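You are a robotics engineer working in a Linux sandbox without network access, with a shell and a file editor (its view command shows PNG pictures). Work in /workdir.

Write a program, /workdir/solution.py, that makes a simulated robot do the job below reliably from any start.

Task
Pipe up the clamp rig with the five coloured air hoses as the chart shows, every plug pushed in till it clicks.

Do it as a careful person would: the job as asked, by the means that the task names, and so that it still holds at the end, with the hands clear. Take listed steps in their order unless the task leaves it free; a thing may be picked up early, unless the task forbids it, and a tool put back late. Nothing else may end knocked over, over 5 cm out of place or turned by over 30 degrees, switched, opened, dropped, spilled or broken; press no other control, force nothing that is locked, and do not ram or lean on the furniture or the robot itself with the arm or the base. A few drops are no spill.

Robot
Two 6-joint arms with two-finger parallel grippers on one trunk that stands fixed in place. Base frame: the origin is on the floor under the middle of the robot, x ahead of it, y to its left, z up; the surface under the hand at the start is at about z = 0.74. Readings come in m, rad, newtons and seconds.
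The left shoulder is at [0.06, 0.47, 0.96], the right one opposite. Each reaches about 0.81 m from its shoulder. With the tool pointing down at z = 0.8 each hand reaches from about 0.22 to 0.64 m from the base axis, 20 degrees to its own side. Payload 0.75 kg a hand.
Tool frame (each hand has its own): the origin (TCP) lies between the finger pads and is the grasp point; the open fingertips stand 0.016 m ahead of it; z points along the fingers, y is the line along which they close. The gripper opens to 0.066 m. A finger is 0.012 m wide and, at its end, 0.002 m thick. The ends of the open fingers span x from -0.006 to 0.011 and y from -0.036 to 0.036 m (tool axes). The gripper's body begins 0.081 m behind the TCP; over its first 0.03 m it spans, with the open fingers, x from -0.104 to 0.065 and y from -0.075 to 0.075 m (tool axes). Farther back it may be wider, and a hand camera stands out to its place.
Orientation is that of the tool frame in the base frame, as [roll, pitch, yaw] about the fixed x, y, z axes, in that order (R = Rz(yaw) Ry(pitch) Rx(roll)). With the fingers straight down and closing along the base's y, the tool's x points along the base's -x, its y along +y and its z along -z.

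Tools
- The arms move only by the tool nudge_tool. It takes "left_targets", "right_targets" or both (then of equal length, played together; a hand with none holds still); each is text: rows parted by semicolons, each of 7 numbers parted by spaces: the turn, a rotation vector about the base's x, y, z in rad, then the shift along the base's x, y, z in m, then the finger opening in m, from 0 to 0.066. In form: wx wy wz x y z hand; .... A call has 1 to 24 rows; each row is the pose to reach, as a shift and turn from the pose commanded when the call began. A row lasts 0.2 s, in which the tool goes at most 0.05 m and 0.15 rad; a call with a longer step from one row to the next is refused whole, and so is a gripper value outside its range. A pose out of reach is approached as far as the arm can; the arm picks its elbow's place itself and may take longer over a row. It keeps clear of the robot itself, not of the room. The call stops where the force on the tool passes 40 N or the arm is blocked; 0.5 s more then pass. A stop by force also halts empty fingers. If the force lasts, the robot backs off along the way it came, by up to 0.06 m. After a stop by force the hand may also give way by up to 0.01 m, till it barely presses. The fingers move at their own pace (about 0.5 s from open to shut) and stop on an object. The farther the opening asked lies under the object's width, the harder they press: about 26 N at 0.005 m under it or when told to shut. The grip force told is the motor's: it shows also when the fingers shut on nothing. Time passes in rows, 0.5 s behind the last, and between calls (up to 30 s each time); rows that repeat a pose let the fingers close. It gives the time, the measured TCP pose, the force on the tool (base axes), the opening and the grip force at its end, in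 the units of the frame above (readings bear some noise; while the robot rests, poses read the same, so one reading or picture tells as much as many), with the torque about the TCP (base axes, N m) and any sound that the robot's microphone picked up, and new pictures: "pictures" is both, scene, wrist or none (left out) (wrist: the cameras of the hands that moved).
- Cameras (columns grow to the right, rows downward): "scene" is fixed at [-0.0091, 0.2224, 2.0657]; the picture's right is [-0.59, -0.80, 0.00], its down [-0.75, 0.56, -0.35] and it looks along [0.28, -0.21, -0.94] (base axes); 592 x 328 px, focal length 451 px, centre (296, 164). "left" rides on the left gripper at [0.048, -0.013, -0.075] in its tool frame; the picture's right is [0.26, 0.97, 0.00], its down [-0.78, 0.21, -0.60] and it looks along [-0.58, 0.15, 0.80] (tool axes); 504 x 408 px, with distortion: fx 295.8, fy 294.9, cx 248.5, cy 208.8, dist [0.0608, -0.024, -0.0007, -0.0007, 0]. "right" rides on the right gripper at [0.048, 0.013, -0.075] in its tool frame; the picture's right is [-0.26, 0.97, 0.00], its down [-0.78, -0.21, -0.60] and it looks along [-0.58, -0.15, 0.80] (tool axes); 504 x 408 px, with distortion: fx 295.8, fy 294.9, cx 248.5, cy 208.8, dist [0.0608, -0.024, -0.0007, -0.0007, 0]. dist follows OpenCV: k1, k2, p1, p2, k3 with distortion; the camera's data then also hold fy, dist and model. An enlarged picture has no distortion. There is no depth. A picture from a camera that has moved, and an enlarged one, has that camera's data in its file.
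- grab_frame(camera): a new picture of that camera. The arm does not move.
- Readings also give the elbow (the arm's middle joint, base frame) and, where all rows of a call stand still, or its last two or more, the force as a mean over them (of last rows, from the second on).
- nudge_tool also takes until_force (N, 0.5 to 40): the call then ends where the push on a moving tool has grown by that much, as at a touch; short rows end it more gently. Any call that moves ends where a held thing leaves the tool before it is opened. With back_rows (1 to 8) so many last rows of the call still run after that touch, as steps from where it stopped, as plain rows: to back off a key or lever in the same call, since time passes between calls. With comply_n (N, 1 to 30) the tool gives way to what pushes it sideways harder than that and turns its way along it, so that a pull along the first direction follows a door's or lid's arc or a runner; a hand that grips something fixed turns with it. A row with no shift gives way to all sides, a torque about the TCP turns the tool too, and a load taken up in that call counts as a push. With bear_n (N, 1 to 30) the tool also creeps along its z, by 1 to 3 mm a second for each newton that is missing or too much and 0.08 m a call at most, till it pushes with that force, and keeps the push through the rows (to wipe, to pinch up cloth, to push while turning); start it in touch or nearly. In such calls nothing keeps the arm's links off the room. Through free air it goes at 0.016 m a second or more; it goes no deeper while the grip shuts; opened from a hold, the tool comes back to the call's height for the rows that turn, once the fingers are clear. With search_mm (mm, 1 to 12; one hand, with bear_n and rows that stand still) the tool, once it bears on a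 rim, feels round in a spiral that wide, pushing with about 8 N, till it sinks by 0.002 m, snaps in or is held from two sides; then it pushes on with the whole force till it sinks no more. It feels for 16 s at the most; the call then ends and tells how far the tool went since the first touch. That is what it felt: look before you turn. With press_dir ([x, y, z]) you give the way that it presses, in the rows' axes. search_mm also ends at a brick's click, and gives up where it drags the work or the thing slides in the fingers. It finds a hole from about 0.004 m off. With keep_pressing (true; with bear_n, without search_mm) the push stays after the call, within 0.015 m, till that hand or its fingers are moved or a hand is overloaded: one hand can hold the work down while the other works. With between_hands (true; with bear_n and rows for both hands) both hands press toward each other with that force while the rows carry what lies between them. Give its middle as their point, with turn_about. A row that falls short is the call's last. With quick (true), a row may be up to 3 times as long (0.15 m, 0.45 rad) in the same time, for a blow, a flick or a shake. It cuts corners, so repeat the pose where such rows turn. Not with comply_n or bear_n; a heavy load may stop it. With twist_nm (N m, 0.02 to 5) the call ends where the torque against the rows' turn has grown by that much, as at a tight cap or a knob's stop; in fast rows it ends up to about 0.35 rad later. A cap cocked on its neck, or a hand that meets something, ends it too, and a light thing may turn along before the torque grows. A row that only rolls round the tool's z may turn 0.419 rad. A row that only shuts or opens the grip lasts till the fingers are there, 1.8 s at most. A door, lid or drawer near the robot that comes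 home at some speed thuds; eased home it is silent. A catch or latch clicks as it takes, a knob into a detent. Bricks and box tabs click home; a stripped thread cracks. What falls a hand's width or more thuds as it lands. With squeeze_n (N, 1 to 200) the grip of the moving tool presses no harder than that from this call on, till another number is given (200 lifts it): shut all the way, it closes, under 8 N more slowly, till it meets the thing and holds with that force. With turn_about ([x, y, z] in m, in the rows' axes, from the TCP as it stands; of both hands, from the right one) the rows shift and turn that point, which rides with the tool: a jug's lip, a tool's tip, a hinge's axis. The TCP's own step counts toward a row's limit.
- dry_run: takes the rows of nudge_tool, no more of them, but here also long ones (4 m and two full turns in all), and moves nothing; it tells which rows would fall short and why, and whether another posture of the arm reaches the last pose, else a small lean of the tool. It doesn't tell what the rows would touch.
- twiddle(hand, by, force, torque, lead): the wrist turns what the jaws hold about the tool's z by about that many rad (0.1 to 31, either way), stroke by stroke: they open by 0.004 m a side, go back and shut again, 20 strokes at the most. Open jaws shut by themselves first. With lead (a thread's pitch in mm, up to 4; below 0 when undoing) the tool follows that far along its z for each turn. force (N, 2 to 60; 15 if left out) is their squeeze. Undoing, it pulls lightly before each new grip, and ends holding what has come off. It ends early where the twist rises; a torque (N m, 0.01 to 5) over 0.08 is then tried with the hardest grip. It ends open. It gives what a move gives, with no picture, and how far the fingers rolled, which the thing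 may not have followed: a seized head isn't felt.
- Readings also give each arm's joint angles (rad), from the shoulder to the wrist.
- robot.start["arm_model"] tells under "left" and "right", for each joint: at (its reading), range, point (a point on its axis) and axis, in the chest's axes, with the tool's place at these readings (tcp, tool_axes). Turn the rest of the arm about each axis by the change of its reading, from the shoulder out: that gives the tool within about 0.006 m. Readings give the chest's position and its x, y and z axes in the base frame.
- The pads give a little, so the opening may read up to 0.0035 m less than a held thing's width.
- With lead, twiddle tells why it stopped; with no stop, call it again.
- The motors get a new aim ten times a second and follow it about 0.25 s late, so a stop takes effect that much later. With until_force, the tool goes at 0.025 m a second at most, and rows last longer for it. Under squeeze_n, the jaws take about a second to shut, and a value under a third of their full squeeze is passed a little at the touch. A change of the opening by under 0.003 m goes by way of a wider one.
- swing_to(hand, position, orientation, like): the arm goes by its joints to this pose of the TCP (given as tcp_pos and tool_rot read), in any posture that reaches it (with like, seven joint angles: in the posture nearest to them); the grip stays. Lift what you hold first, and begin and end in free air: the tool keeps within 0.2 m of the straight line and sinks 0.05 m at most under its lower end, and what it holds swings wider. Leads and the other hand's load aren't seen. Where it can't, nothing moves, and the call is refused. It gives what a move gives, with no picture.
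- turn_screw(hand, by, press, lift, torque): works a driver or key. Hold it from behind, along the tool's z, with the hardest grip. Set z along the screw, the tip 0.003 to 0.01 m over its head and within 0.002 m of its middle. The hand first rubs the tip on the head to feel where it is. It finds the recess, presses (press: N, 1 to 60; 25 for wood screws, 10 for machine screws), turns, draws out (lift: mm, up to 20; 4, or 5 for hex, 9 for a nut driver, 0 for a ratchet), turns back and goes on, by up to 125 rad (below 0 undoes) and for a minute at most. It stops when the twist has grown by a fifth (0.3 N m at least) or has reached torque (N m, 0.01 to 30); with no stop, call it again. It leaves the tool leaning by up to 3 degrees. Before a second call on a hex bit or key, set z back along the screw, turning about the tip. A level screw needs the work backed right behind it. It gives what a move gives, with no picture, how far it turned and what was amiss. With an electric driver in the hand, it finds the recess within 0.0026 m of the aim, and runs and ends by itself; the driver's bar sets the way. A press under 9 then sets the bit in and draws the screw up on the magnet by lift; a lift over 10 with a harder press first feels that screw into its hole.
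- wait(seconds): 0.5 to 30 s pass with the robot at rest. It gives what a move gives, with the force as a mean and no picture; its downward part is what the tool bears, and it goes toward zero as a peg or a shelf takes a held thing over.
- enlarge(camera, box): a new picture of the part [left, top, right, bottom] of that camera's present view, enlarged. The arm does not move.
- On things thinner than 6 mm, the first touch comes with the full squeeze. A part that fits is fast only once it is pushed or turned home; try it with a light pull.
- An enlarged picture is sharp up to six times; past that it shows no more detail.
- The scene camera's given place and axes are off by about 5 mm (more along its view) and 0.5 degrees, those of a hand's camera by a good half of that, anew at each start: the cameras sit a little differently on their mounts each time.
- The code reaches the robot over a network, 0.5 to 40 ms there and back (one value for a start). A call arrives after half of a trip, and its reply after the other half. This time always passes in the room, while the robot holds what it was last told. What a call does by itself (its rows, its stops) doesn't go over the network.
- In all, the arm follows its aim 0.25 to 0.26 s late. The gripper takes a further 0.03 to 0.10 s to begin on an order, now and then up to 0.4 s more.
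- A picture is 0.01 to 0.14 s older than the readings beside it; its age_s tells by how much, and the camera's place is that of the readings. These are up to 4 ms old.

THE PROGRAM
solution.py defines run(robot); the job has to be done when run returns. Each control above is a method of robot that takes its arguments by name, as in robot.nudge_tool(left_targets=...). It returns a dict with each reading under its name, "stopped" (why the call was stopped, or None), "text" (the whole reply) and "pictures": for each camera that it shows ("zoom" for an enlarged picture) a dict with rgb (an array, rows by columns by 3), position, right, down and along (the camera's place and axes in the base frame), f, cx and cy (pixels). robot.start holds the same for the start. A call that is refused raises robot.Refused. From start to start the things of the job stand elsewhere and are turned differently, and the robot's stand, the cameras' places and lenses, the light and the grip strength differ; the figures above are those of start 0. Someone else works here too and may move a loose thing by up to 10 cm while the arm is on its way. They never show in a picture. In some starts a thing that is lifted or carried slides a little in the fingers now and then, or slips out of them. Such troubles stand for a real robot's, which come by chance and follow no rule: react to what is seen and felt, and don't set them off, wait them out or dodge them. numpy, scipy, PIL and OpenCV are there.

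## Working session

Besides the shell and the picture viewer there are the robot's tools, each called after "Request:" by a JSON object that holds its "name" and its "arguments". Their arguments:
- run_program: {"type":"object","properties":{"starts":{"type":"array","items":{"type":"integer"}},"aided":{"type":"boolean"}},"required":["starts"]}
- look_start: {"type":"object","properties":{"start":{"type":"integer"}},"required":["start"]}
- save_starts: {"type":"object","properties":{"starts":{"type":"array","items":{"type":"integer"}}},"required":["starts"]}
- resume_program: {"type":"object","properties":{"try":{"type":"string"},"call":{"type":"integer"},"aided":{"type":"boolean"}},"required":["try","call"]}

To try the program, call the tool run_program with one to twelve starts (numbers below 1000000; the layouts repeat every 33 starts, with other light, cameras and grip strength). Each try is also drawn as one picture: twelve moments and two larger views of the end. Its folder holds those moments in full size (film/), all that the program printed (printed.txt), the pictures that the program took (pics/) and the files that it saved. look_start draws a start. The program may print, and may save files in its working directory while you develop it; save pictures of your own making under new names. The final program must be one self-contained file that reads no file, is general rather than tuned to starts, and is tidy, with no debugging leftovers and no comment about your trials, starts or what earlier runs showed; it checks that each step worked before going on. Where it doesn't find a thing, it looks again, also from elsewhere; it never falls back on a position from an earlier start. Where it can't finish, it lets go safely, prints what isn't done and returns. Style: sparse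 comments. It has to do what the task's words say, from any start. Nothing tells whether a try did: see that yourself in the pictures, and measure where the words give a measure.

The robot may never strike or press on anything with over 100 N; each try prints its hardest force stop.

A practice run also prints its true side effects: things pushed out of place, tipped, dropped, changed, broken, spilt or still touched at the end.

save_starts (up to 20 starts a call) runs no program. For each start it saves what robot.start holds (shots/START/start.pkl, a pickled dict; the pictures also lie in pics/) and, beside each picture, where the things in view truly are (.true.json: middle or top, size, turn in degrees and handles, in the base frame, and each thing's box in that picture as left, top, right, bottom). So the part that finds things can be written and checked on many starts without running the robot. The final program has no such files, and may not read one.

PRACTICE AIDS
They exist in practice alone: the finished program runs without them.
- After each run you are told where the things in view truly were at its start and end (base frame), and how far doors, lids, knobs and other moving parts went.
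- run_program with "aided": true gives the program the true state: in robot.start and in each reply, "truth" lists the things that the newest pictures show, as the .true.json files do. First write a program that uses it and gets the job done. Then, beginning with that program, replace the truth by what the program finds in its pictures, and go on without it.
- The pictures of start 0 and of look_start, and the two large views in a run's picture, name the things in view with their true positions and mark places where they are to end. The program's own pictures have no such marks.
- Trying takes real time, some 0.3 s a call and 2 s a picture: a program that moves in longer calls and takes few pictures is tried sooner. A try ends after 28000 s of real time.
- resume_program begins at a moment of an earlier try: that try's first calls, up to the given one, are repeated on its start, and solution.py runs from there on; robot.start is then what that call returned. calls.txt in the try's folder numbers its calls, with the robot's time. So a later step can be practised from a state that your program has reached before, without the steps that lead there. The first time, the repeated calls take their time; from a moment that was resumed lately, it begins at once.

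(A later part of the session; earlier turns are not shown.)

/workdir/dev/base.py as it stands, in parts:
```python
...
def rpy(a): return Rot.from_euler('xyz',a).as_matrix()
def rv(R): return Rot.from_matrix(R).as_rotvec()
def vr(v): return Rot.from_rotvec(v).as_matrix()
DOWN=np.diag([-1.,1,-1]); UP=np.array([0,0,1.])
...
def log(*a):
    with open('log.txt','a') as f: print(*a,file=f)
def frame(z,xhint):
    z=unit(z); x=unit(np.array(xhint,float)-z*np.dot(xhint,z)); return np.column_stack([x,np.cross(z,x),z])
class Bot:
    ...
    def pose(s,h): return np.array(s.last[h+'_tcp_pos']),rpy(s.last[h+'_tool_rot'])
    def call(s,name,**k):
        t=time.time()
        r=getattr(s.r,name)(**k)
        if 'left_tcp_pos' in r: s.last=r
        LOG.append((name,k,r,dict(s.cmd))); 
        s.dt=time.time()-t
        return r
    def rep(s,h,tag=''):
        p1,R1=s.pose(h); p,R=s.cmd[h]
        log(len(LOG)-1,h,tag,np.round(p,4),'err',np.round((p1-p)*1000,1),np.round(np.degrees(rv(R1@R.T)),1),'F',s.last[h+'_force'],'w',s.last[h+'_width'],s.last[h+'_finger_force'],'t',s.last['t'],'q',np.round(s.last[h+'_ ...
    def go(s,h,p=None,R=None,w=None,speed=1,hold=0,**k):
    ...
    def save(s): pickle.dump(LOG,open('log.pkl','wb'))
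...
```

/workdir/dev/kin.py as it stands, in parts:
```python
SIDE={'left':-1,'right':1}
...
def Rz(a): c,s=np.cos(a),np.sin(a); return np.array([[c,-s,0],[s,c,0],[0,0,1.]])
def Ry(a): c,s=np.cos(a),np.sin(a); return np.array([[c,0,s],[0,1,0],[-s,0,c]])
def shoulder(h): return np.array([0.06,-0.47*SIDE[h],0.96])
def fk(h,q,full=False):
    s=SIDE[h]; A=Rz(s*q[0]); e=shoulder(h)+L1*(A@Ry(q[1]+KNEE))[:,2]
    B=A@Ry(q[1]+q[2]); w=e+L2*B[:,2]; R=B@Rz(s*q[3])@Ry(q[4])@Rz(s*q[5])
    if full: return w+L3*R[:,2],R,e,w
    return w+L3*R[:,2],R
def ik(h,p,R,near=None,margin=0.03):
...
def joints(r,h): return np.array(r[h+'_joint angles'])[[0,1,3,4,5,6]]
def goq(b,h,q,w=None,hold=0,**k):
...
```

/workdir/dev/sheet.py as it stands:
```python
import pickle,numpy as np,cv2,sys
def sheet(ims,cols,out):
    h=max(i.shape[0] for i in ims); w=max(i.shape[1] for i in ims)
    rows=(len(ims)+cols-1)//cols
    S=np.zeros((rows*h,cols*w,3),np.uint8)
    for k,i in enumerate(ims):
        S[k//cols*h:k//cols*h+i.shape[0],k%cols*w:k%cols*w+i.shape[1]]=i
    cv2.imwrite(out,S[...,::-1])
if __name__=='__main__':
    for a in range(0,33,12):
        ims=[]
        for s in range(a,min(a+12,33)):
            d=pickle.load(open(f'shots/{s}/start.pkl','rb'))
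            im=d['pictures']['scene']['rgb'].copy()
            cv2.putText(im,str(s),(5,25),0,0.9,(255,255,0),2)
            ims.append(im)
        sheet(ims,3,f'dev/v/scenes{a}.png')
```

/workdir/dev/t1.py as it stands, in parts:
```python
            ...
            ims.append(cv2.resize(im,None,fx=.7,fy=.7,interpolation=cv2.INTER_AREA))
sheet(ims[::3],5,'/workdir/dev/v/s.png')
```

```bash
cd /workdir; cat > dev/t4.py <<'E'
for f in ('base','kin','rings','sheet'): exec(open(f'/workdir/dev/{f}.py').read().split("if __name__")[0])
from scipy.optimize import least_squares
views,M,G,E,S=pickle.load(open('/workdir/dev/ba.pkl','rb'))
M=np.array([[0,180,10],[0,96,0],[0,48,0],[0,0,0],[0,-48,0],[0,-96,0],[-108,122,0],[-108,68,0],[-108,-23,0],[-108,-77,0]])/1000.
def axes(h,q):
    s=SIDE[h]; A=Rz(s*q[0]); B=A@Ry(q[1]+q[2]); C=B@Rz(s*q[3]); p,R,e,w=fk(h,q,True)
    return np.array([s*UP,A[:,1],A[:,1],s*B[:,2],C[:,1],s*R[:,2]]),np.array([shoulder(h),shoulder(h),e,w,w,w]),p,R,e,w
def grav(h,q):
    ax,pt,p,R,e,w=axes(h,q); ms=[(1,0.8,(shoulder(h)+e)/2),(2,.9,(e+w)/2),(5,1.0,w+R[:,2]*.085-R[:,0]*.005)]
    return np.array([sum(m*np.cross(c-pt[j],-9.81*UP)@ax[j] for k,m,c in ms if k>=j) for j in range(6)])
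for s,g in zip(S,G):
  V=[v for v in views if v[0]==s]
  L=pickle.load(open(f'/workdir/runs/007_start{s}/log.pkl','rb'))
  pre=[]
  for v in V:
    h=v[2]; q=joints(v[6],h); qc=ik(h,*L[v[1]][3][h],margin=-.1); pre.append((q,grav(h,q),np.tanh((qc-q)/.002),axes(h,q)))
  for mode in ('off','off+g','off+g+b','off+g+b+base'):
    def res(x,raw=False):
        out=[]; W0=M*(1+x[4])@Rz(x[3]).T+x[:3]
        for (s_,i,h,pic,idx,uv,r),(q,tg,sg,(ax,pt,p,R,e,w)) in zip(V,pre):
            a=x[5:][:27] if h=='left' else x[5:][27:]
            dq=a[:6]+a[12:18]*tg*('g' in mode)+a[18:24]*sg*('+b' in mode)
            p1,R1=fk(h,q+dq); p1=p1+a[24:27]*('base' in mode); pr=np.array(r[h+'_tcp_pos']); Rr=rpy(r[h+'_tool_rot'])
            c=p1+R1@(Rr.T@(pic['position']-pr)+a[6:9]); C=R1@vr(a[9:12])@Rr.T@Cof(pic)
            X=(W0[idx]-c)@C; out.append(((X[:,:2]/X[:,2:]-uv)*296).ravel())
        if raw: return np.concatenate(out)
        pr=np.r_[[.04]*6,[.003]*3,[.005]*3,[.01]*6,[.005]*6,[.005]*3]
        return np.concatenate(out+[x[5:]/np.r_[pr,pr]*.5,[x[4]*100]])
    x=least_squares(res,np.r_[g,np.zeros(55)],loss='soft_l1',x_scale=.01,max_nfev=20).x
    print(s,mode,'rms px %.2f'%np.sqrt(np.mean(np.minimum(res(x,1)**2,25))),x[:5])
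    if mode in('off+g+b+base','off'):
      for a in (x[5:32],x[32:]): print('   off',np.round(np.degrees(a[:6]),1),'cam',np.round(a[6:9]*1e3,1),np.round(np.degrees(a[9:12]),1),'g',np.round(np.degrees(a[12:18]),2),'b',np.round(np.degrees(a[18:24]),2),np.round(a[24:]*1e3,1))
E
time python3 dev/t4.py
```

```text
13 off rms px 0.62 [ 0.5196 -0.0883  0.7936 -0.004   0.0002]
   off [-0.5 -0.2 -0.4  1.8  0.3  0.4] cam [ 3.5  2.1 -5.5] [-0.3  0.5 -0.1] g [-0. -0.  0.  0.  0.  0.] b [ 0. -0. -0.  0.  0. -0.] [ 0.  0. -0.]
   off [ 0.3  0.1  0.2 -2.  -0.3 -0.2] cam [ 1.7  4.3 -0.8] [-0.3 -0.1 -0. ] g [0. 0. 0. 0. 0. 0.] b [0. 0. 0. 0. 0. 0.] [0. 0. 0.]
13 off+g rms px 0.60 [ 0.5193 -0.0874  0.7928 -0.0024  0.001 ]
13 off+g+b rms px 0.58 [ 0.5195 -0.0871  0.7915 -0.0021  0.0016]
13 off+g+b+base rms px 0.58 [ 0.5193 -0.0873  0.7914 -0.0025  0.0018]
   off [-0.5 -0.4 -0.4  1.9  0.3  0.5] cam [ 4.1  2.5 -5.5] [-0.2  0.5 -0.1] g [-0.    0.01  0.03  0.38 -0.03 -0.2 ] b [ 0.06 -0.02  0.    0.1  -0.    0.13] [ 0.3  0.4 -1.1]
   off [ 0.4  0.7 -0.1 -2.  -0.5 -0.2] cam [ 2.3  4.5 -0.2] [-0.3 -0.2  0. ] g [ 0.   -0.03  0.04 -0.01  0.13 -0.13] b [0.03 0.   0.02 0.06 0.05 0.03] [-0.3 -0.4  1.1]
0 off rms px 3.07 [ 0.525  -0.0679  0.796   0.0268  0.0111]
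   off [-3.1  4.6 -3.2 -3.3  4.7  0.5] cam [ 25.1   5.8 -35.2] [ 3.4 -3.6  0. ] g [ 0. -0.  0. -0. -0. -0.] b [ 0.  0.  0. -0.  0. -0.] [0. 0. 0.]
   off [ 1.4  0.4 -1.3  1.1 -3.1 -3.4] cam [ 0.3  2.  -3.3] [ 0.4 -0.  -0. ] g [0. 0. 0. 0. 0. 0.] b [0. 0. 0. 0. 0. 0.] [0. 0. 0.]
0 off+g rms px 3.08 [ 0.5342 -0.0769  0.7977  0.0068  0.015 ]
0 off+g+b rms px 2.73 [ 0.5354 -0.081   0.7874 -0.0029  0.0055]
0 off+g+b+base rms px 2.68 [ 0.5269 -0.0887  0.7813 -0.0229  0.0038]
   off [-2.5 -2.3  0.  -0.9 -1.3 -0.3] cam [21.1  5.  -6.6] [ 1.  -3.1  0.2] g [ 0.    0.66  0.38 -0.87 -0.78  0.02] b [-0.81  0.51  1.2   0.34 -0.86 -1.35] [ 7.9 -8.7 27.2]
   off [-1.5 -0.1  0.1  1.  -3.  -2.1] cam [-0.7 -0.9 -1.8] [ 0.1  0.  -1.4] g [-0.    0.03 -0.27  0.32 -0.32 -0.04] b [ 0.05  0.05 -0.04  0.06  0.02  0.15] [-17.7   4.4 -15.4]
8 off rms px 0.61 [ 0.5232 -0.0886  0.7902 -0.0088 -0.0017]
   off [ 2.6  0.7 -0.9 -5.6 -2.5 -0.7] cam [-1.4  4.1  1.4] [ 0.2 -0.3 -0. ] g [ 0.  0.  0. -0.  0.  0.] b [ 0. -0.  0. -0. -0. -0.] [-0. -0. -0.]
   off [-1.4 -0.2  0.6  2.  -0.2 -0.2] cam [-1.4  0.3  1.6] [0.2 0.1 0. ] g [0. 0. 0. 0. 0. 0.] b [0. 0. 0. 0. 0. 0.] [0. 0. 0.]
8 off+g rms px 0.58 [ 0.5238 -0.0884  0.7917 -0.0097 -0.002 ]
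8 off+g+b rms px 0.60 [ 0.5218 -0.0841  0.792   0.0004 -0.0012]
8 off+g+b+base rms px 0.64 [ 0.5216 -0.0752  0.7925  0.0207 -0.0003]
   off [ 0.8 -0.1 -0.1 -5.  -1.9 -0.4] cam [-0.7  3.5 -4.5] [ 0.1 -0.2  0.3] g [-0.    0.09 -0.26 -0.12 -0.13  0.02] b [ 0.3  -0.   -0.07  0.4  -0.14  0.06] [-13.   -1.4  -1.7]
   off [ 0.3  0.   0.1  2.  -0.5 -0.1] cam [-1.3 -0.2  1.7] [ 0.1  0.1 -0.1] g [-0.   -0.03  0.13 -0.17 -0.1  -0.02] b [ 0.03  0.01 -0.02 -0.01  0.03  0.1 ] [ 9.  -0.4  2.9]
real	2m19.322s
user	2m33.752s
sys	0m0.544s
```

```bash
cd /workdir; python3 - <<'E'
import sys; sys.path.insert(0,'dev')
from sheet import *
ims=[]
for s in range(0,33):
    d=pickle.load(open(f'shots/{s}/start.pkl','rb'))
    im=d['pictures']['right' if s%2 else 'left']['rgb'][:300].copy()
    cv2.putText(im,str(s),(5,25),0,0.9,(255,0,255),2)
    ims.append(cv2.resize(im,None,fx=.62,fy=.62,interpolation=cv2.INTER_AREA))
sheet(ims,6,'dev/v/s.png')
print([(round(pickle.load(open(f'shots/{s}/start.pkl','rb'))['pictures']['left']['f'])) for s in range(33)])
for s in range(6):
    d=pickle.load(open(f'shots/{s}/start.pkl','rb'))
    from scipy.spatial.transform import Rotation as Rot
    for h in ('left','right'):
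        p=d['pictures'][h]; R=Rot.from_euler('xyz',d[h+'_tool_rot']).as_matrix()
        print(s,h,np.round(R.T@(p['position']-d[h+'_tcp_pos']),4),np.round(R.T@p['along'],3),np.round(R.T@p['right'],3),p['f'],p['cx'],p['cy'],p['dist'][:2],p['rgb'].shape)
E
```

```text
[296, 296, 296, 296, 296, 296, 296, 296, 296, 296, 296, 296, 296, 296, 296, 296, 296, 296, 296, 296, 296, 296, 296, 296, 296, 296, 296, 296, 296, 296, 296, 296, 296]
0 left [ 0.0481 -0.0136 -0.0739] [-0.577  0.151  0.802] [0.256 0.967 0.002] 295.8 248.5 208.8 [ 0.0608 -0.024 ] (408, 504, 3)
0 right [ 0.0478  0.0133 -0.0757] [-0.578 -0.154  0.801] [-0.256  0.967  0.001] 295.8 248.5 208.8 [ 0.0608 -0.024 ] (408, 504, 3)
1 left [ 0.0483 -0.0123 -0.0739] [-0.577  0.151  0.802] [0.255 0.967 0.001] 295.8 248.5 208.8 [ 0.0608 -0.024 ] (408, 504, 3)
1 right [ 0.0486  0.0126 -0.0757] [-0.577 -0.154  0.802] [-0.256  0.967  0.002] 295.8 248.5 208.8 [ 0.0608 -0.024 ] (408, 504, 3)
2 left [ 0.0491 -0.0124 -0.074 ] [-0.577  0.152  0.802] [0.256 0.967 0.001] 295.8 248.5 208.8 [ 0.0608 -0.024 ] (408, 504, 3)
2 right [ 0.0481  0.0121 -0.0755] [-0.576 -0.153  0.803] [-0.256  0.967  0.   ] 295.8 248.5 208.8 [ 0.0608 -0.024 ] (408, 504, 3)
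3 left [ 0.0473 -0.0126 -0.0737] [-0.576  0.153  0.803] [0.257 0.966 0.001] 295.8 248.5 208.8 [ 0.0608 -0.024 ] (408, 504, 3)
3 right [ 0.0487  0.0133 -0.0761] [-0.576 -0.153  0.803] [-0.255  0.967  0.001] 295.8 248.5 208.8 [ 0.0608 -0.024 ] (408, 504, 3)
4 left [ 0.0478 -0.0131 -0.0742] [-0.576  0.154  0.803] [ 0.256  0.967 -0.001] 295.8 248.5 208.8 [ 0.0608 -0.024 ] (408, 504, 3)
4 right [ 0.0479  0.013  -0.0756] [-0.576 -0.153  0.803] [-0.256  0.967  0.   ] 295.8 248.5 208.8 [ 0.0608 -0.024 ] (408, 504, 3)
5 left [ 0.0475 -0.0131 -0.0739] [-0.577  0.153  0.802] [ 0.255  0.967 -0.   ] 295.8 248.5 208.8 [ 0.0608 -0.024 ] (408, 504, 3)
5 right [ 0.0484  0.0137 -0.0758] [-0.578 -0.154  0.802] [-0.257  0.966 -0.   ] 295.8 248.5 208.8 [ 0.0608 -0.024 ] (408, 504, 3)
```

View /workdir/dev/v/s.png

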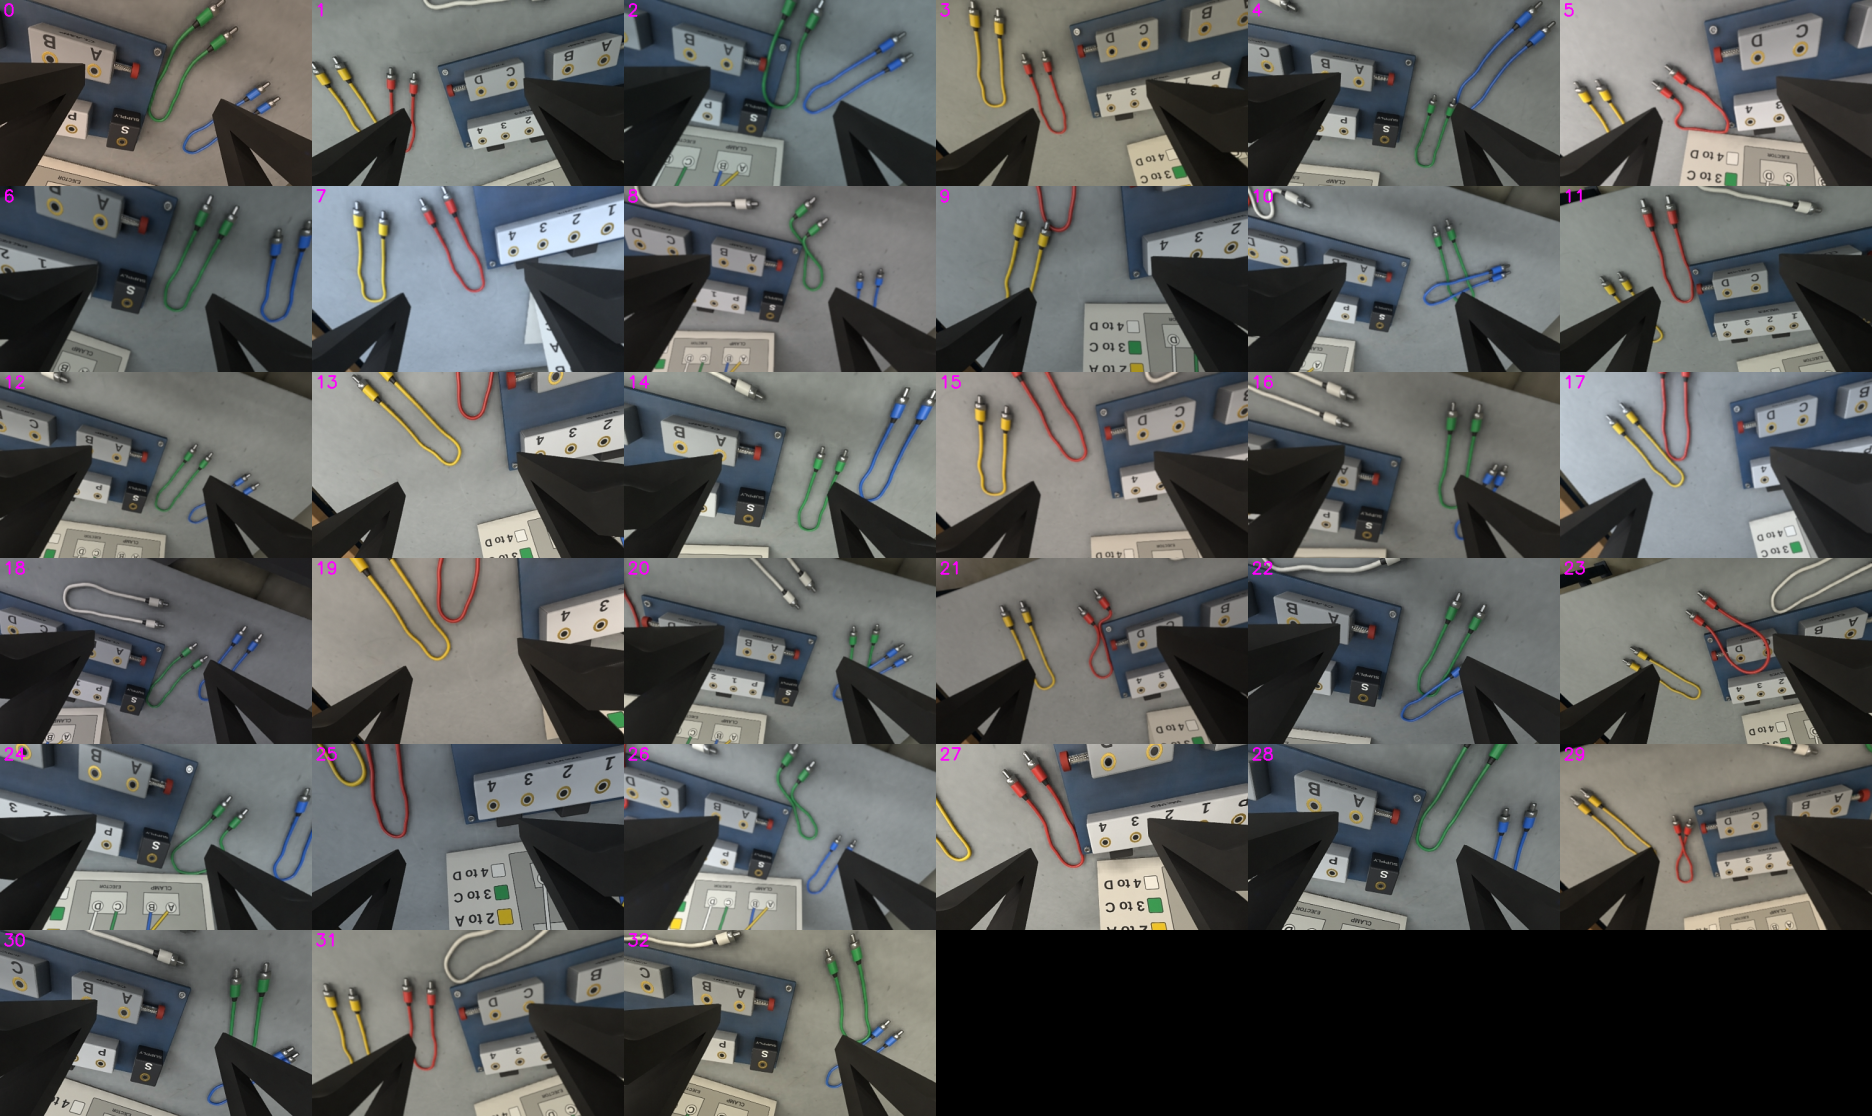

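```bash
cd /workdir; cat > dev/t5.py <<'E'
for f in ('base','kin','rings','sheet'): exec(open(f'/workdir/dev/{f}.py').read().split("if __name__")[0])
for s in (13,0,8):
  L=pickle.load(open(f'/workdir/runs/007_start{s}/log.pkl','rb'))
  for h in SIDE:
    E=[];D=[];Cm=[];Cj=[]
    for i in range(2,len(L)):
        r=L[i][2]
        if h in r.get('pictures',{}) and 't' in L[i-1][2]:
            q=joints(r,h); qc=ik(h,*L[i][3][h],margin=-.1); E.append(qc-q); D.append(q-joints(L[i-1][2],h))
            p,R=fk(h,q); Cj.append(R.T@(r['pictures'][h]['position']-p)); Cm.append(rpy(r[h+'_tool_rot']).T@(r['pictures'][h]['position']-r[h+'_tcp_pos']))
    E=np.array(E)*1e3;D=np.array(D)
    print(s,h,' | '.join('%+.0f(%.0f) %+.0f(%.0f)'%(E[D[:,j]>.02,j].mean(),E[D[:,j]>.02,j].std(),E[D[:,j]<-.02,j].mean(),E[D[:,j]<-.02,j].std()) for j in range(6)),np.mean(Cj,0),np.std(Cj,0)*1e3,np.std(Cm,0)*1e3)
E
python3 dev/t5.py
```

```text
13 left +7(5) +0(5) | +8(15) -28(10) | +1(15) -5(28) | -3(16) -16(14) | -14(27) -14(22) | +8(15) +9(13) [ 0.0481 -0.0128 -0.0742] [0.3349 0.2439 0.3075] [0.2917 0.3512 0.1267]
13 right +6(5) -2(5) | +6(7) -42(15) | +22(19) -11(12) | -0(16) -9(14) | -4(13) -14(17) | +11(11) +4(11) [ 0.048   0.0129 -0.0754] [0.4052 0.2668 0.3994] [0.3807 0.2933 0.1652]
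0 left +4(7) +4(8) | +1(14) -33(18) | +12(14) +12(31) | -18(29) -20(27) | -21(32) -16(16) | +18(32) +20(20) [ 0.0482 -0.0131 -0.0739] [0.5528 0.4381 0.3313] [0.5845 0.4284 0.2724]
0 right +2(6) -2(6) | +9(11) -32(10) | +8(11) -14(18) | +13(35) -3(18) | +0(18) -12(16) | -7(37) -0(10) [ 0.0477  0.0129 -0.0757] [0.4182 0.6434 0.3807] [0.4817 0.7908 0.2447]
8 left +7(6) +2(5) | +8(13) -39(19) | +17(20) -5(32) | -8(15) -23(19) | -9(26) -34(21) | +12(20) +10(13) [ 0.0483 -0.0132 -0.074 ] [0.5577 0.3709 0.3795] [0.5607 0.4106 0.2364]
8 right +3(4) -5(5) | +5(6) -38(11) | +4(18) -7(7) | +11(15) -0(11) | -2(12) -7(15) | +2(6) +3(12) [ 0.0476  0.0125 -0.0758] [0.4891 0.5931 0.3883] [0.332  0.5503 0.3194]
```

```bash
cd /workdir; cat > dev/e5.py <<'E'
def run(robot):
    b=Bot(robot); rng=np.random.default_rng(1); h='right'
    b.go('left',[0.3,0.45,1.05],DOWN)
    az=np.radians(-130); al=np.radians(42)
    R=frame([-np.cos(az)*np.sin(al),-np.sin(az)*np.sin(al),-np.cos(al)],-UP); p=np.array([.52,-.088,.9])
    goq(b,h,ik(h,p,R))
    def err(p,R):
        p1,R1=b.pose(h); return p1-p,rv(R1@R.T)
    for ax in range(3):
        for k in list(range(1,7))+list(range(5,-7,-1))+list(range(-5,1)):
            b.go(h,p+np.eye(3)[ax]*.002*k)
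            e,a=err(p,R); log('S',ax,2*k,np.round(e*1e3,1),np.round(np.degrees(a),1))
    for mode in (0,1):
      for t in range(4):
        T=p+rng.normal(size=3)*.015; b.go(h,T,R)
        for it in range(5):
            e,a=err(T,R); log('I',mode,t,it,np.round(e*1e3,1),np.round(np.degrees(a),1))
            pc,Rc=b.cmd[h]
            if mode==0: b.go(h,pc-e,vr(-a)@Rc)
            else:
                qc=ik(h,pc,Rc); tgt=(pc-e*(it>0),vr(-a*(it>0))@Rc); qt=ik(h,*tgt)
                P=[fk(h,qt+np.array([.012,.04,.03,.03,.03,.03])*k) for k in (1,-.8,.62,-.48,.36,-.25,.15,-.07,0)]
                b.call('nudge_tool',right_targets=';'.join(' '.join('%.5f'%x for x in (*rv(R_@Rc.T),*(p_-pc),.066)) for p_,R_ in P),quick=True); b.cmd[h]=tgt
    for k in range(3):
        b.call('wait',seconds=1); b.rep(h,'wait')
    b.save()
E
cat dev/base.py dev/kin.py dev/e5.py > solution.py
```

```text
(no output)
```

Request:
{"name": "run_program", "arguments": {"starts": [13]}}

```text
start 13: the program ran to its end; ended at 129 s after 125 calls; force stops 0; side effects: none; picture: runs/008_start13/film.png
truly, at the start (base frame, m): red air hose middle [0.373, -0.26, 0.744]; red hose plug middle [0.263, -0.245, 0.747], turned 164.0 degrees; red hose plug middle [0.275, -0.205, 0.747], turned 164.0 degrees; blue air hose middle [0.542, 0.382, 0.744]; blue hose plug middle [0.437, 0.344, 0.747], turned -172.0 degrees; blue hose plug middle [0.43, 0.385, 0.747], turned -170.0 degrees; yellow air hose middle [0.449, -0.37, 0.744]; yellow hose plug middle [0.361, -0.439, 0.747], turned -152.0 degrees; yellow hose plug middle [0.341, -0.402, 0.747], turned -152.0 degrees; green air hose middle [0.377, 0.187, 0.744]; green hose plug middle [0.271, 0.152, 0.747], turned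 -174.0 degrees; green hose plug middle [0.266, 0.193, 0.747], turned -172.0 degrees; white air hose middle [0.255, -0.042, 0.744]; white hose plug middle [0.272, 0.069, 0.747], turned 69.0 degrees; white hose plug middle [0.312, 0.055, 0.747], turned 71.0 degrees; hose chart middle [0.772, -0.107, 0.873], turned -82.0 degrees
truly, at the end (base frame, m): red air hose middle [0.373, -0.26, 0.744]; red hose plug middle [0.263, -0.245, 0.747], turned 164.0 degrees; red hose plug middle [0.275, -0.205, 0.747], turned 164.0 degrees; blue air hose middle [0.542, 0.382, 0.744]; blue hose plug middle [0.437, 0.344, 0.747], turned -172.0 degrees; blue hose plug middle [0.43, 0.385, 0.747], turned -170.0 degrees; yellow air hose middle [0.449, -0.37, 0.744]; green air hose middle [0.377, 0.187, 0.744]; green hose plug middle [0.271, 0.152, 0.747], turned -174.0 degrees; green hose plug middle [0.266, 0.193, 0.747], turned -172.0 degrees; white air hose middle [0.255, -0.042, 0.744]; white hose plug middle [0.272, 0.069, 0.747], turned 69.0 degrees; white hose plug middle [0.312, 0.055, 0.747], turned 71.0 degrees; hose chart middle [0.772, -0.107, 0.873], turned -82.0 degrees
```

```bash
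cd /workdir; grep -E '^S' runs/008*/log.txt | tr -s ' ' | awk '{a[NR]=$0} END{for(i=1;i<=24;i++) print a[i]" || "a[i+24]" || "a[i+48]}'; grep -E '^I' runs/008*/log.txt | tr -s ' ' | paste - - - - - | sed 's/I . . . //g'; tail -3 runs/008*/log.txt
```

```text
S 0 2 [ 0. -1.8 0.9] [0.4 0.2 0.2] || S 1 2 [-4.5 -1. -5.8] [0.1 0.9 0.6] || S 2 2 [ -3.3 -5.2 -12. ] [-0.3 1.5 0.3]
S 0 4 [-0.1 -1.8 -1.8] [0.3 0.3 0.3] || S 1 4 [-2.3 0. -2.8] [0.3 0.6 0.3] || S 2 4 [ -3.6 -5.2 -11.8] [-0.5 1.6 0.3]
S 0 6 [ 2.1 -1.6 -2.1] [0.3 0.5 0.3] || S 1 6 [-1.9 1.7 -1.6] [0.3 0.6 0.3] || S 2 6 [ -3.7 -5.2 -12. ] [-0.6 1.8 0.3]
S 0 8 [ 3.4 -1.5 -2.2] [0.3 0.4 0.4] || S 1 8 [-2.5 3.4 -2.9] [0.3 0.6 0.4] || S 2 8 [-3. -4.5 -9.7] [-0.5 1.7 0.3]
S 0 10 [ 6.6 -1.6 -2.3] [0.3 0.4 0.4] || S 1 10 [-1.6 5.7 -2.1] [0.3 0.5 0.3] || S 2 10 [-3.1 -4.5 -9.5] [-0.6 1.8 0.3]
S 0 12 [ 8. -2. -2.] [0.3 0.3 0.3] || S 1 12 [-1.8 8. -2.1] [0.3 0.6 0.3] || S 2 12 [-3.4 -4.7 -9.5] [-0.7 2. 0.3]
S 0 10 [ 8.1 -1.9 -1.8] [0.3 0.3 0.3] || S 1 10 [-1.8 8.2 -2. ] [0.4 0.4 0.3] || S 2 10 [-3.2 -4.6 -9.2] [-0.7 1.9 0.3]
S 0 8 [ 8.1 -1.9 -1.9] [0.3 0.3 0.3] || S 1 8 [-1.6 8.2 -1.9] [0.4 0.5 0.6] || S 2 8 [-3.5 -3.5 -8.7] [-0.7 1.9 0.3]
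S 0 6 [ 6.4 -2. -3.8] [0.2 0.4 0.3] || S 1 6 [-1.6 6.5 -3.3] [0.3 0.5 0.6] || S 2 6 [-2.8 -2.7 -7.7] [-0.4 1.6 0.3]
S 0 4 [ 3.7 -2.5 -8. ] [-0.1 0.7 0.3] || S 1 4 [-1.8 4.7 -5.3] [0.3 0.8 0.7] || S 2 4 [-2.6 -1.9 -7.1] [-0.2 1.3 0.4]
S 0 2 [ 1.6 -2.2 -9.6] [-0.1 1. 0.5] || S 1 2 [-2.7 2.7 -8. ] [0. 1. 0.6] || S 2 2 [-2.2 -1.5 -6.2] [-0. 1.2 0.6]
S 0 0 [ -0.9 -1.9 -11.9] [-0.3 1.2 0.5] || S 1 0 [-2.6 0.5 -9.7] [-0. 1.2 0.8] || S 2 0 [-1.4 -1.1 -5.8] [0.2 0.9 0.6]
S 0 -2 [ -2.4 -3.1 -14.7] [-0.4 1.5 0.4] || S 1 -2 [ -1.4 -1.4 -10.3] [-0. 1.2 0.6] || S 2 -2 [-1. -0.6 -5.3] [0.3 0.7 0.6]
S 0 -4 [ -4.8 -2.6 -16.9] [-0.5 1.7 0.4] || S 1 -4 [ -2. -3.5 -12.4] [-0.2 1.3 0.6] || S 2 -4 [-0.6 -0.5 -5. ] [0.4 0.5 0.5]
S 0 -6 [ -6.5 -3.2 -19. ] [-0.6 1.8 0.4] || S 1 -6 [ -3. -6.1 -15.1] [-0.4 1.7 0.6] || S 2 -6 [-0.2 -0.3 -5.1] [0.6 0.2 0.4]
S 0 -8 [ -9.6 -2.6 -18.8] [-0.6 1.8 0.4] || S 1 -8 [ -2.9 -8.6 -17.5] [-0.5 1.8 0.6] || S 2 -8 [-0.1 -0.2 -5.1] [0.7 0.2 0.4]
S 0 -10 [-11.3 -2.7 -18.6] [-0.6 1.8 0.6] || S 1 -10 [ -3.3 -10.1 -18.2] [-0.5 1.9 0.7] || S 2 -10 [ 0.1 -0.1 -6.2] [0.7 0.2 0.4]
S 0 -12 [-13.5 -2.9 -18.5] [-0.6 1.8 0.6] || S 1 -12 [ -2.3 -12.3 -18.1] [-0.5 1.8 0.6] || S 2 -12 [-0.6 -0.4 -8.1] [0.7 0.2 0.4]
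S 0 -10 [-13.6 -2.9 -18.5] [-0.6 1.8 0.6] || S 1 -10 [ -2.4 -12.4 -18. ] [-0.5 1.9 0.7] || S 2 -10 [-0.7 -0.5 -8.4] [0.7 0.2 0.4]
S 0 -8 [-13.6 -2.7 -18. ] [-0.7 1.9 0.6] || S 1 -8 [ -3.3 -11.7 -18. ] [-0.6 2. 0.4] || S 2 -8 [-0.7 -0.9 -8.8] [0.5 0.2 0.3]
S 0 -6 [-10.9 -2.8 -15.1] [-0.5 1.6 0.5] || S 1 -6 [ -4. -10.8 -18. ] [-0.6 2. 0.4] || S 2 -6 [-1.5 -1.6 -9.6] [0.3 0.5 0.3]
S 0 -4 [ -8.9 -2.1 -12.1] [-0.3 1.4 0.5] || S 1 -4 [ -4.2 -9. -16.7] [-0.5 1.8 0.3] || S 2 -4 [ -1.9 -2. -10.1] [0.2 0.7 0.4]
S 0 -2 [-7. -1.8 -9.7] [-0.1 1.3 0.5] || S 1 -2 [ -2.9 -7. -13.5] [-0.3 1.5 0.3] || S 2 -2 [ -2.4 -2.4 -10.6] [0. 1. 0.5]
S 0 0 [-5.2 -1.8 -7.6] [0. 1.1 0.5] || S 1 0 [ -3.3 -5.2 -12.1] [-0.3 1.4 0.3] || S 2 0 [ -2.8 -2.9 -11.1] [-0.2 1.2 0.4]
[-2.1 -3.4 -1.6] [0.3 0.6 0.3]	[ 0.1 -0.2 -1.1] [0. 0.1 0.3]	[ 0.1 -0.2 -1.5] [-0.3 0.1 -0.3]	[-0.7 1.2 -0.8] [ 0.1 0.4 -0.2]	[ 0. 1.4 -0.5] [-0.1 -0.3 0.3]
[ -0.9 -2.5 -19.2] [-0.7 1.5 0.4]	[-1.5 -1.5 -3.1] [-0.3 0.5 -0.2]	[-1.5 -0.8 -1. ] [-0.4 0.2 0.3]	[-0.2 0.2 1.2] [ 0.3 0. -0.2]	[0.2 1. 2.1] [ 0.2 -0.1 0.2]
[-4.6 -2.4 -1.2] [0.1 0.4 0.6]	[ 0.9 -0.2 -0.4] [ 0. 0.3 -0. ]	[ 1.4 -0. -0.1] [-0. 0.1 -0.1]	[2.6 0.6 1. ] [ 0.2 -0.4 -0. ]	[ 1. -0.2 -1.6] [-0. -0.1 -0.1]
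[-4. -2.2 -3.1] [0.1 0.6 0.5]	[ 0.1 -0.7 1.4] [0.4 0.2 0.2]	[ 1.9 -1. 0.3] [-0.3 0. -0.5]	[0.7 1.3 1.4] [ 0.1 -0.2 0.3]	[1. 1.7 1.2] [ 0.4 -0.4 0.3]
[ -1.5 -1.9 -12. ] [-0.6 1.2 0.5]	[ -4.2 -3.4 -12. ] [-0.4 1.5 0.7]	[ 1.4 -0.1 0.5] [ 0.1 -0.3 -0.4]	[1.8 0.3 2.2] [ 0.3 -0.1 0.2]	[-0.2 -0.4 -0.5] [-0.3 0. -0.3]
[-4.5 -2.1 -1.7] [0.3 0.4 0.4]	[ -3.9 -2.3 -12.7] [-0.2 1.2 0.5]	[ 0.5 -1.2 0.4] [-0.3 0.1 -0.2]	[0.6 0.2 0.3] [ 0.3 -0.1 0.2]	[-1.6 0.8 -1.9] [-0.3 0.2 -0. ]
[ -2.2 -3.2 -16.9] [-0.6 1.6 0.3]	[ -4.6 -3.1 -12.9] [-0.6 1.5 0.5]	[1.7 2.6 2.5] [ 0.6 -0.5 0.1]	[-0.7 -1.7 -2.5] [-0.3 0.5 -0.1]	[-0.3 0.7 0.8] [0. 0. 0.2]
[-2.1 -5.3 -1.9] [0.3 0.3 0.2]	[-3.1 -1.8 -9.7] [-0.2 1.2 0.7]	[ 1. 2.4 -2.1] [ 0.1 -0.1 -0.2]	[-1.3 -3.2 -5.6] [-0.7 0.5 0. ]	[ 1.7 -0. 0.9] [-0. -0.2 -0. ]
123 right wait [ 0.5174 -0.0659  0.9316] err [ -2.   -2.8 -16.1] [-0.5  1.8  0.5] F [2.9, 3.1, -1.9] w 0.066 0.0 t 125.6 q [ 0.68  0.53  0.    1.47  0.32  0.44 -0.43]  
124 right wait [ 0.5174 -0.0659  0.9316] err [ -2.   -2.7 -15.8] [-0.5  1.7  0.5] F [3.1, 3.1, -1.1] w 0.066 0.1 t 127.1 q [ 0.68  0.53  0.    1.47  0.32  0.44 -0.43]  
125 right wait [ 0.5174 -0.0659  0.9316] err [ -1.8  -2.6 -15.5] [-0.5  1.7  0.5] F [2.1, 2.3, -2.5] w 0.066 0.1 t 128.6 q [ 0.68  0.53  0.    1.47  0.32  0.44 -0.43]  
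```

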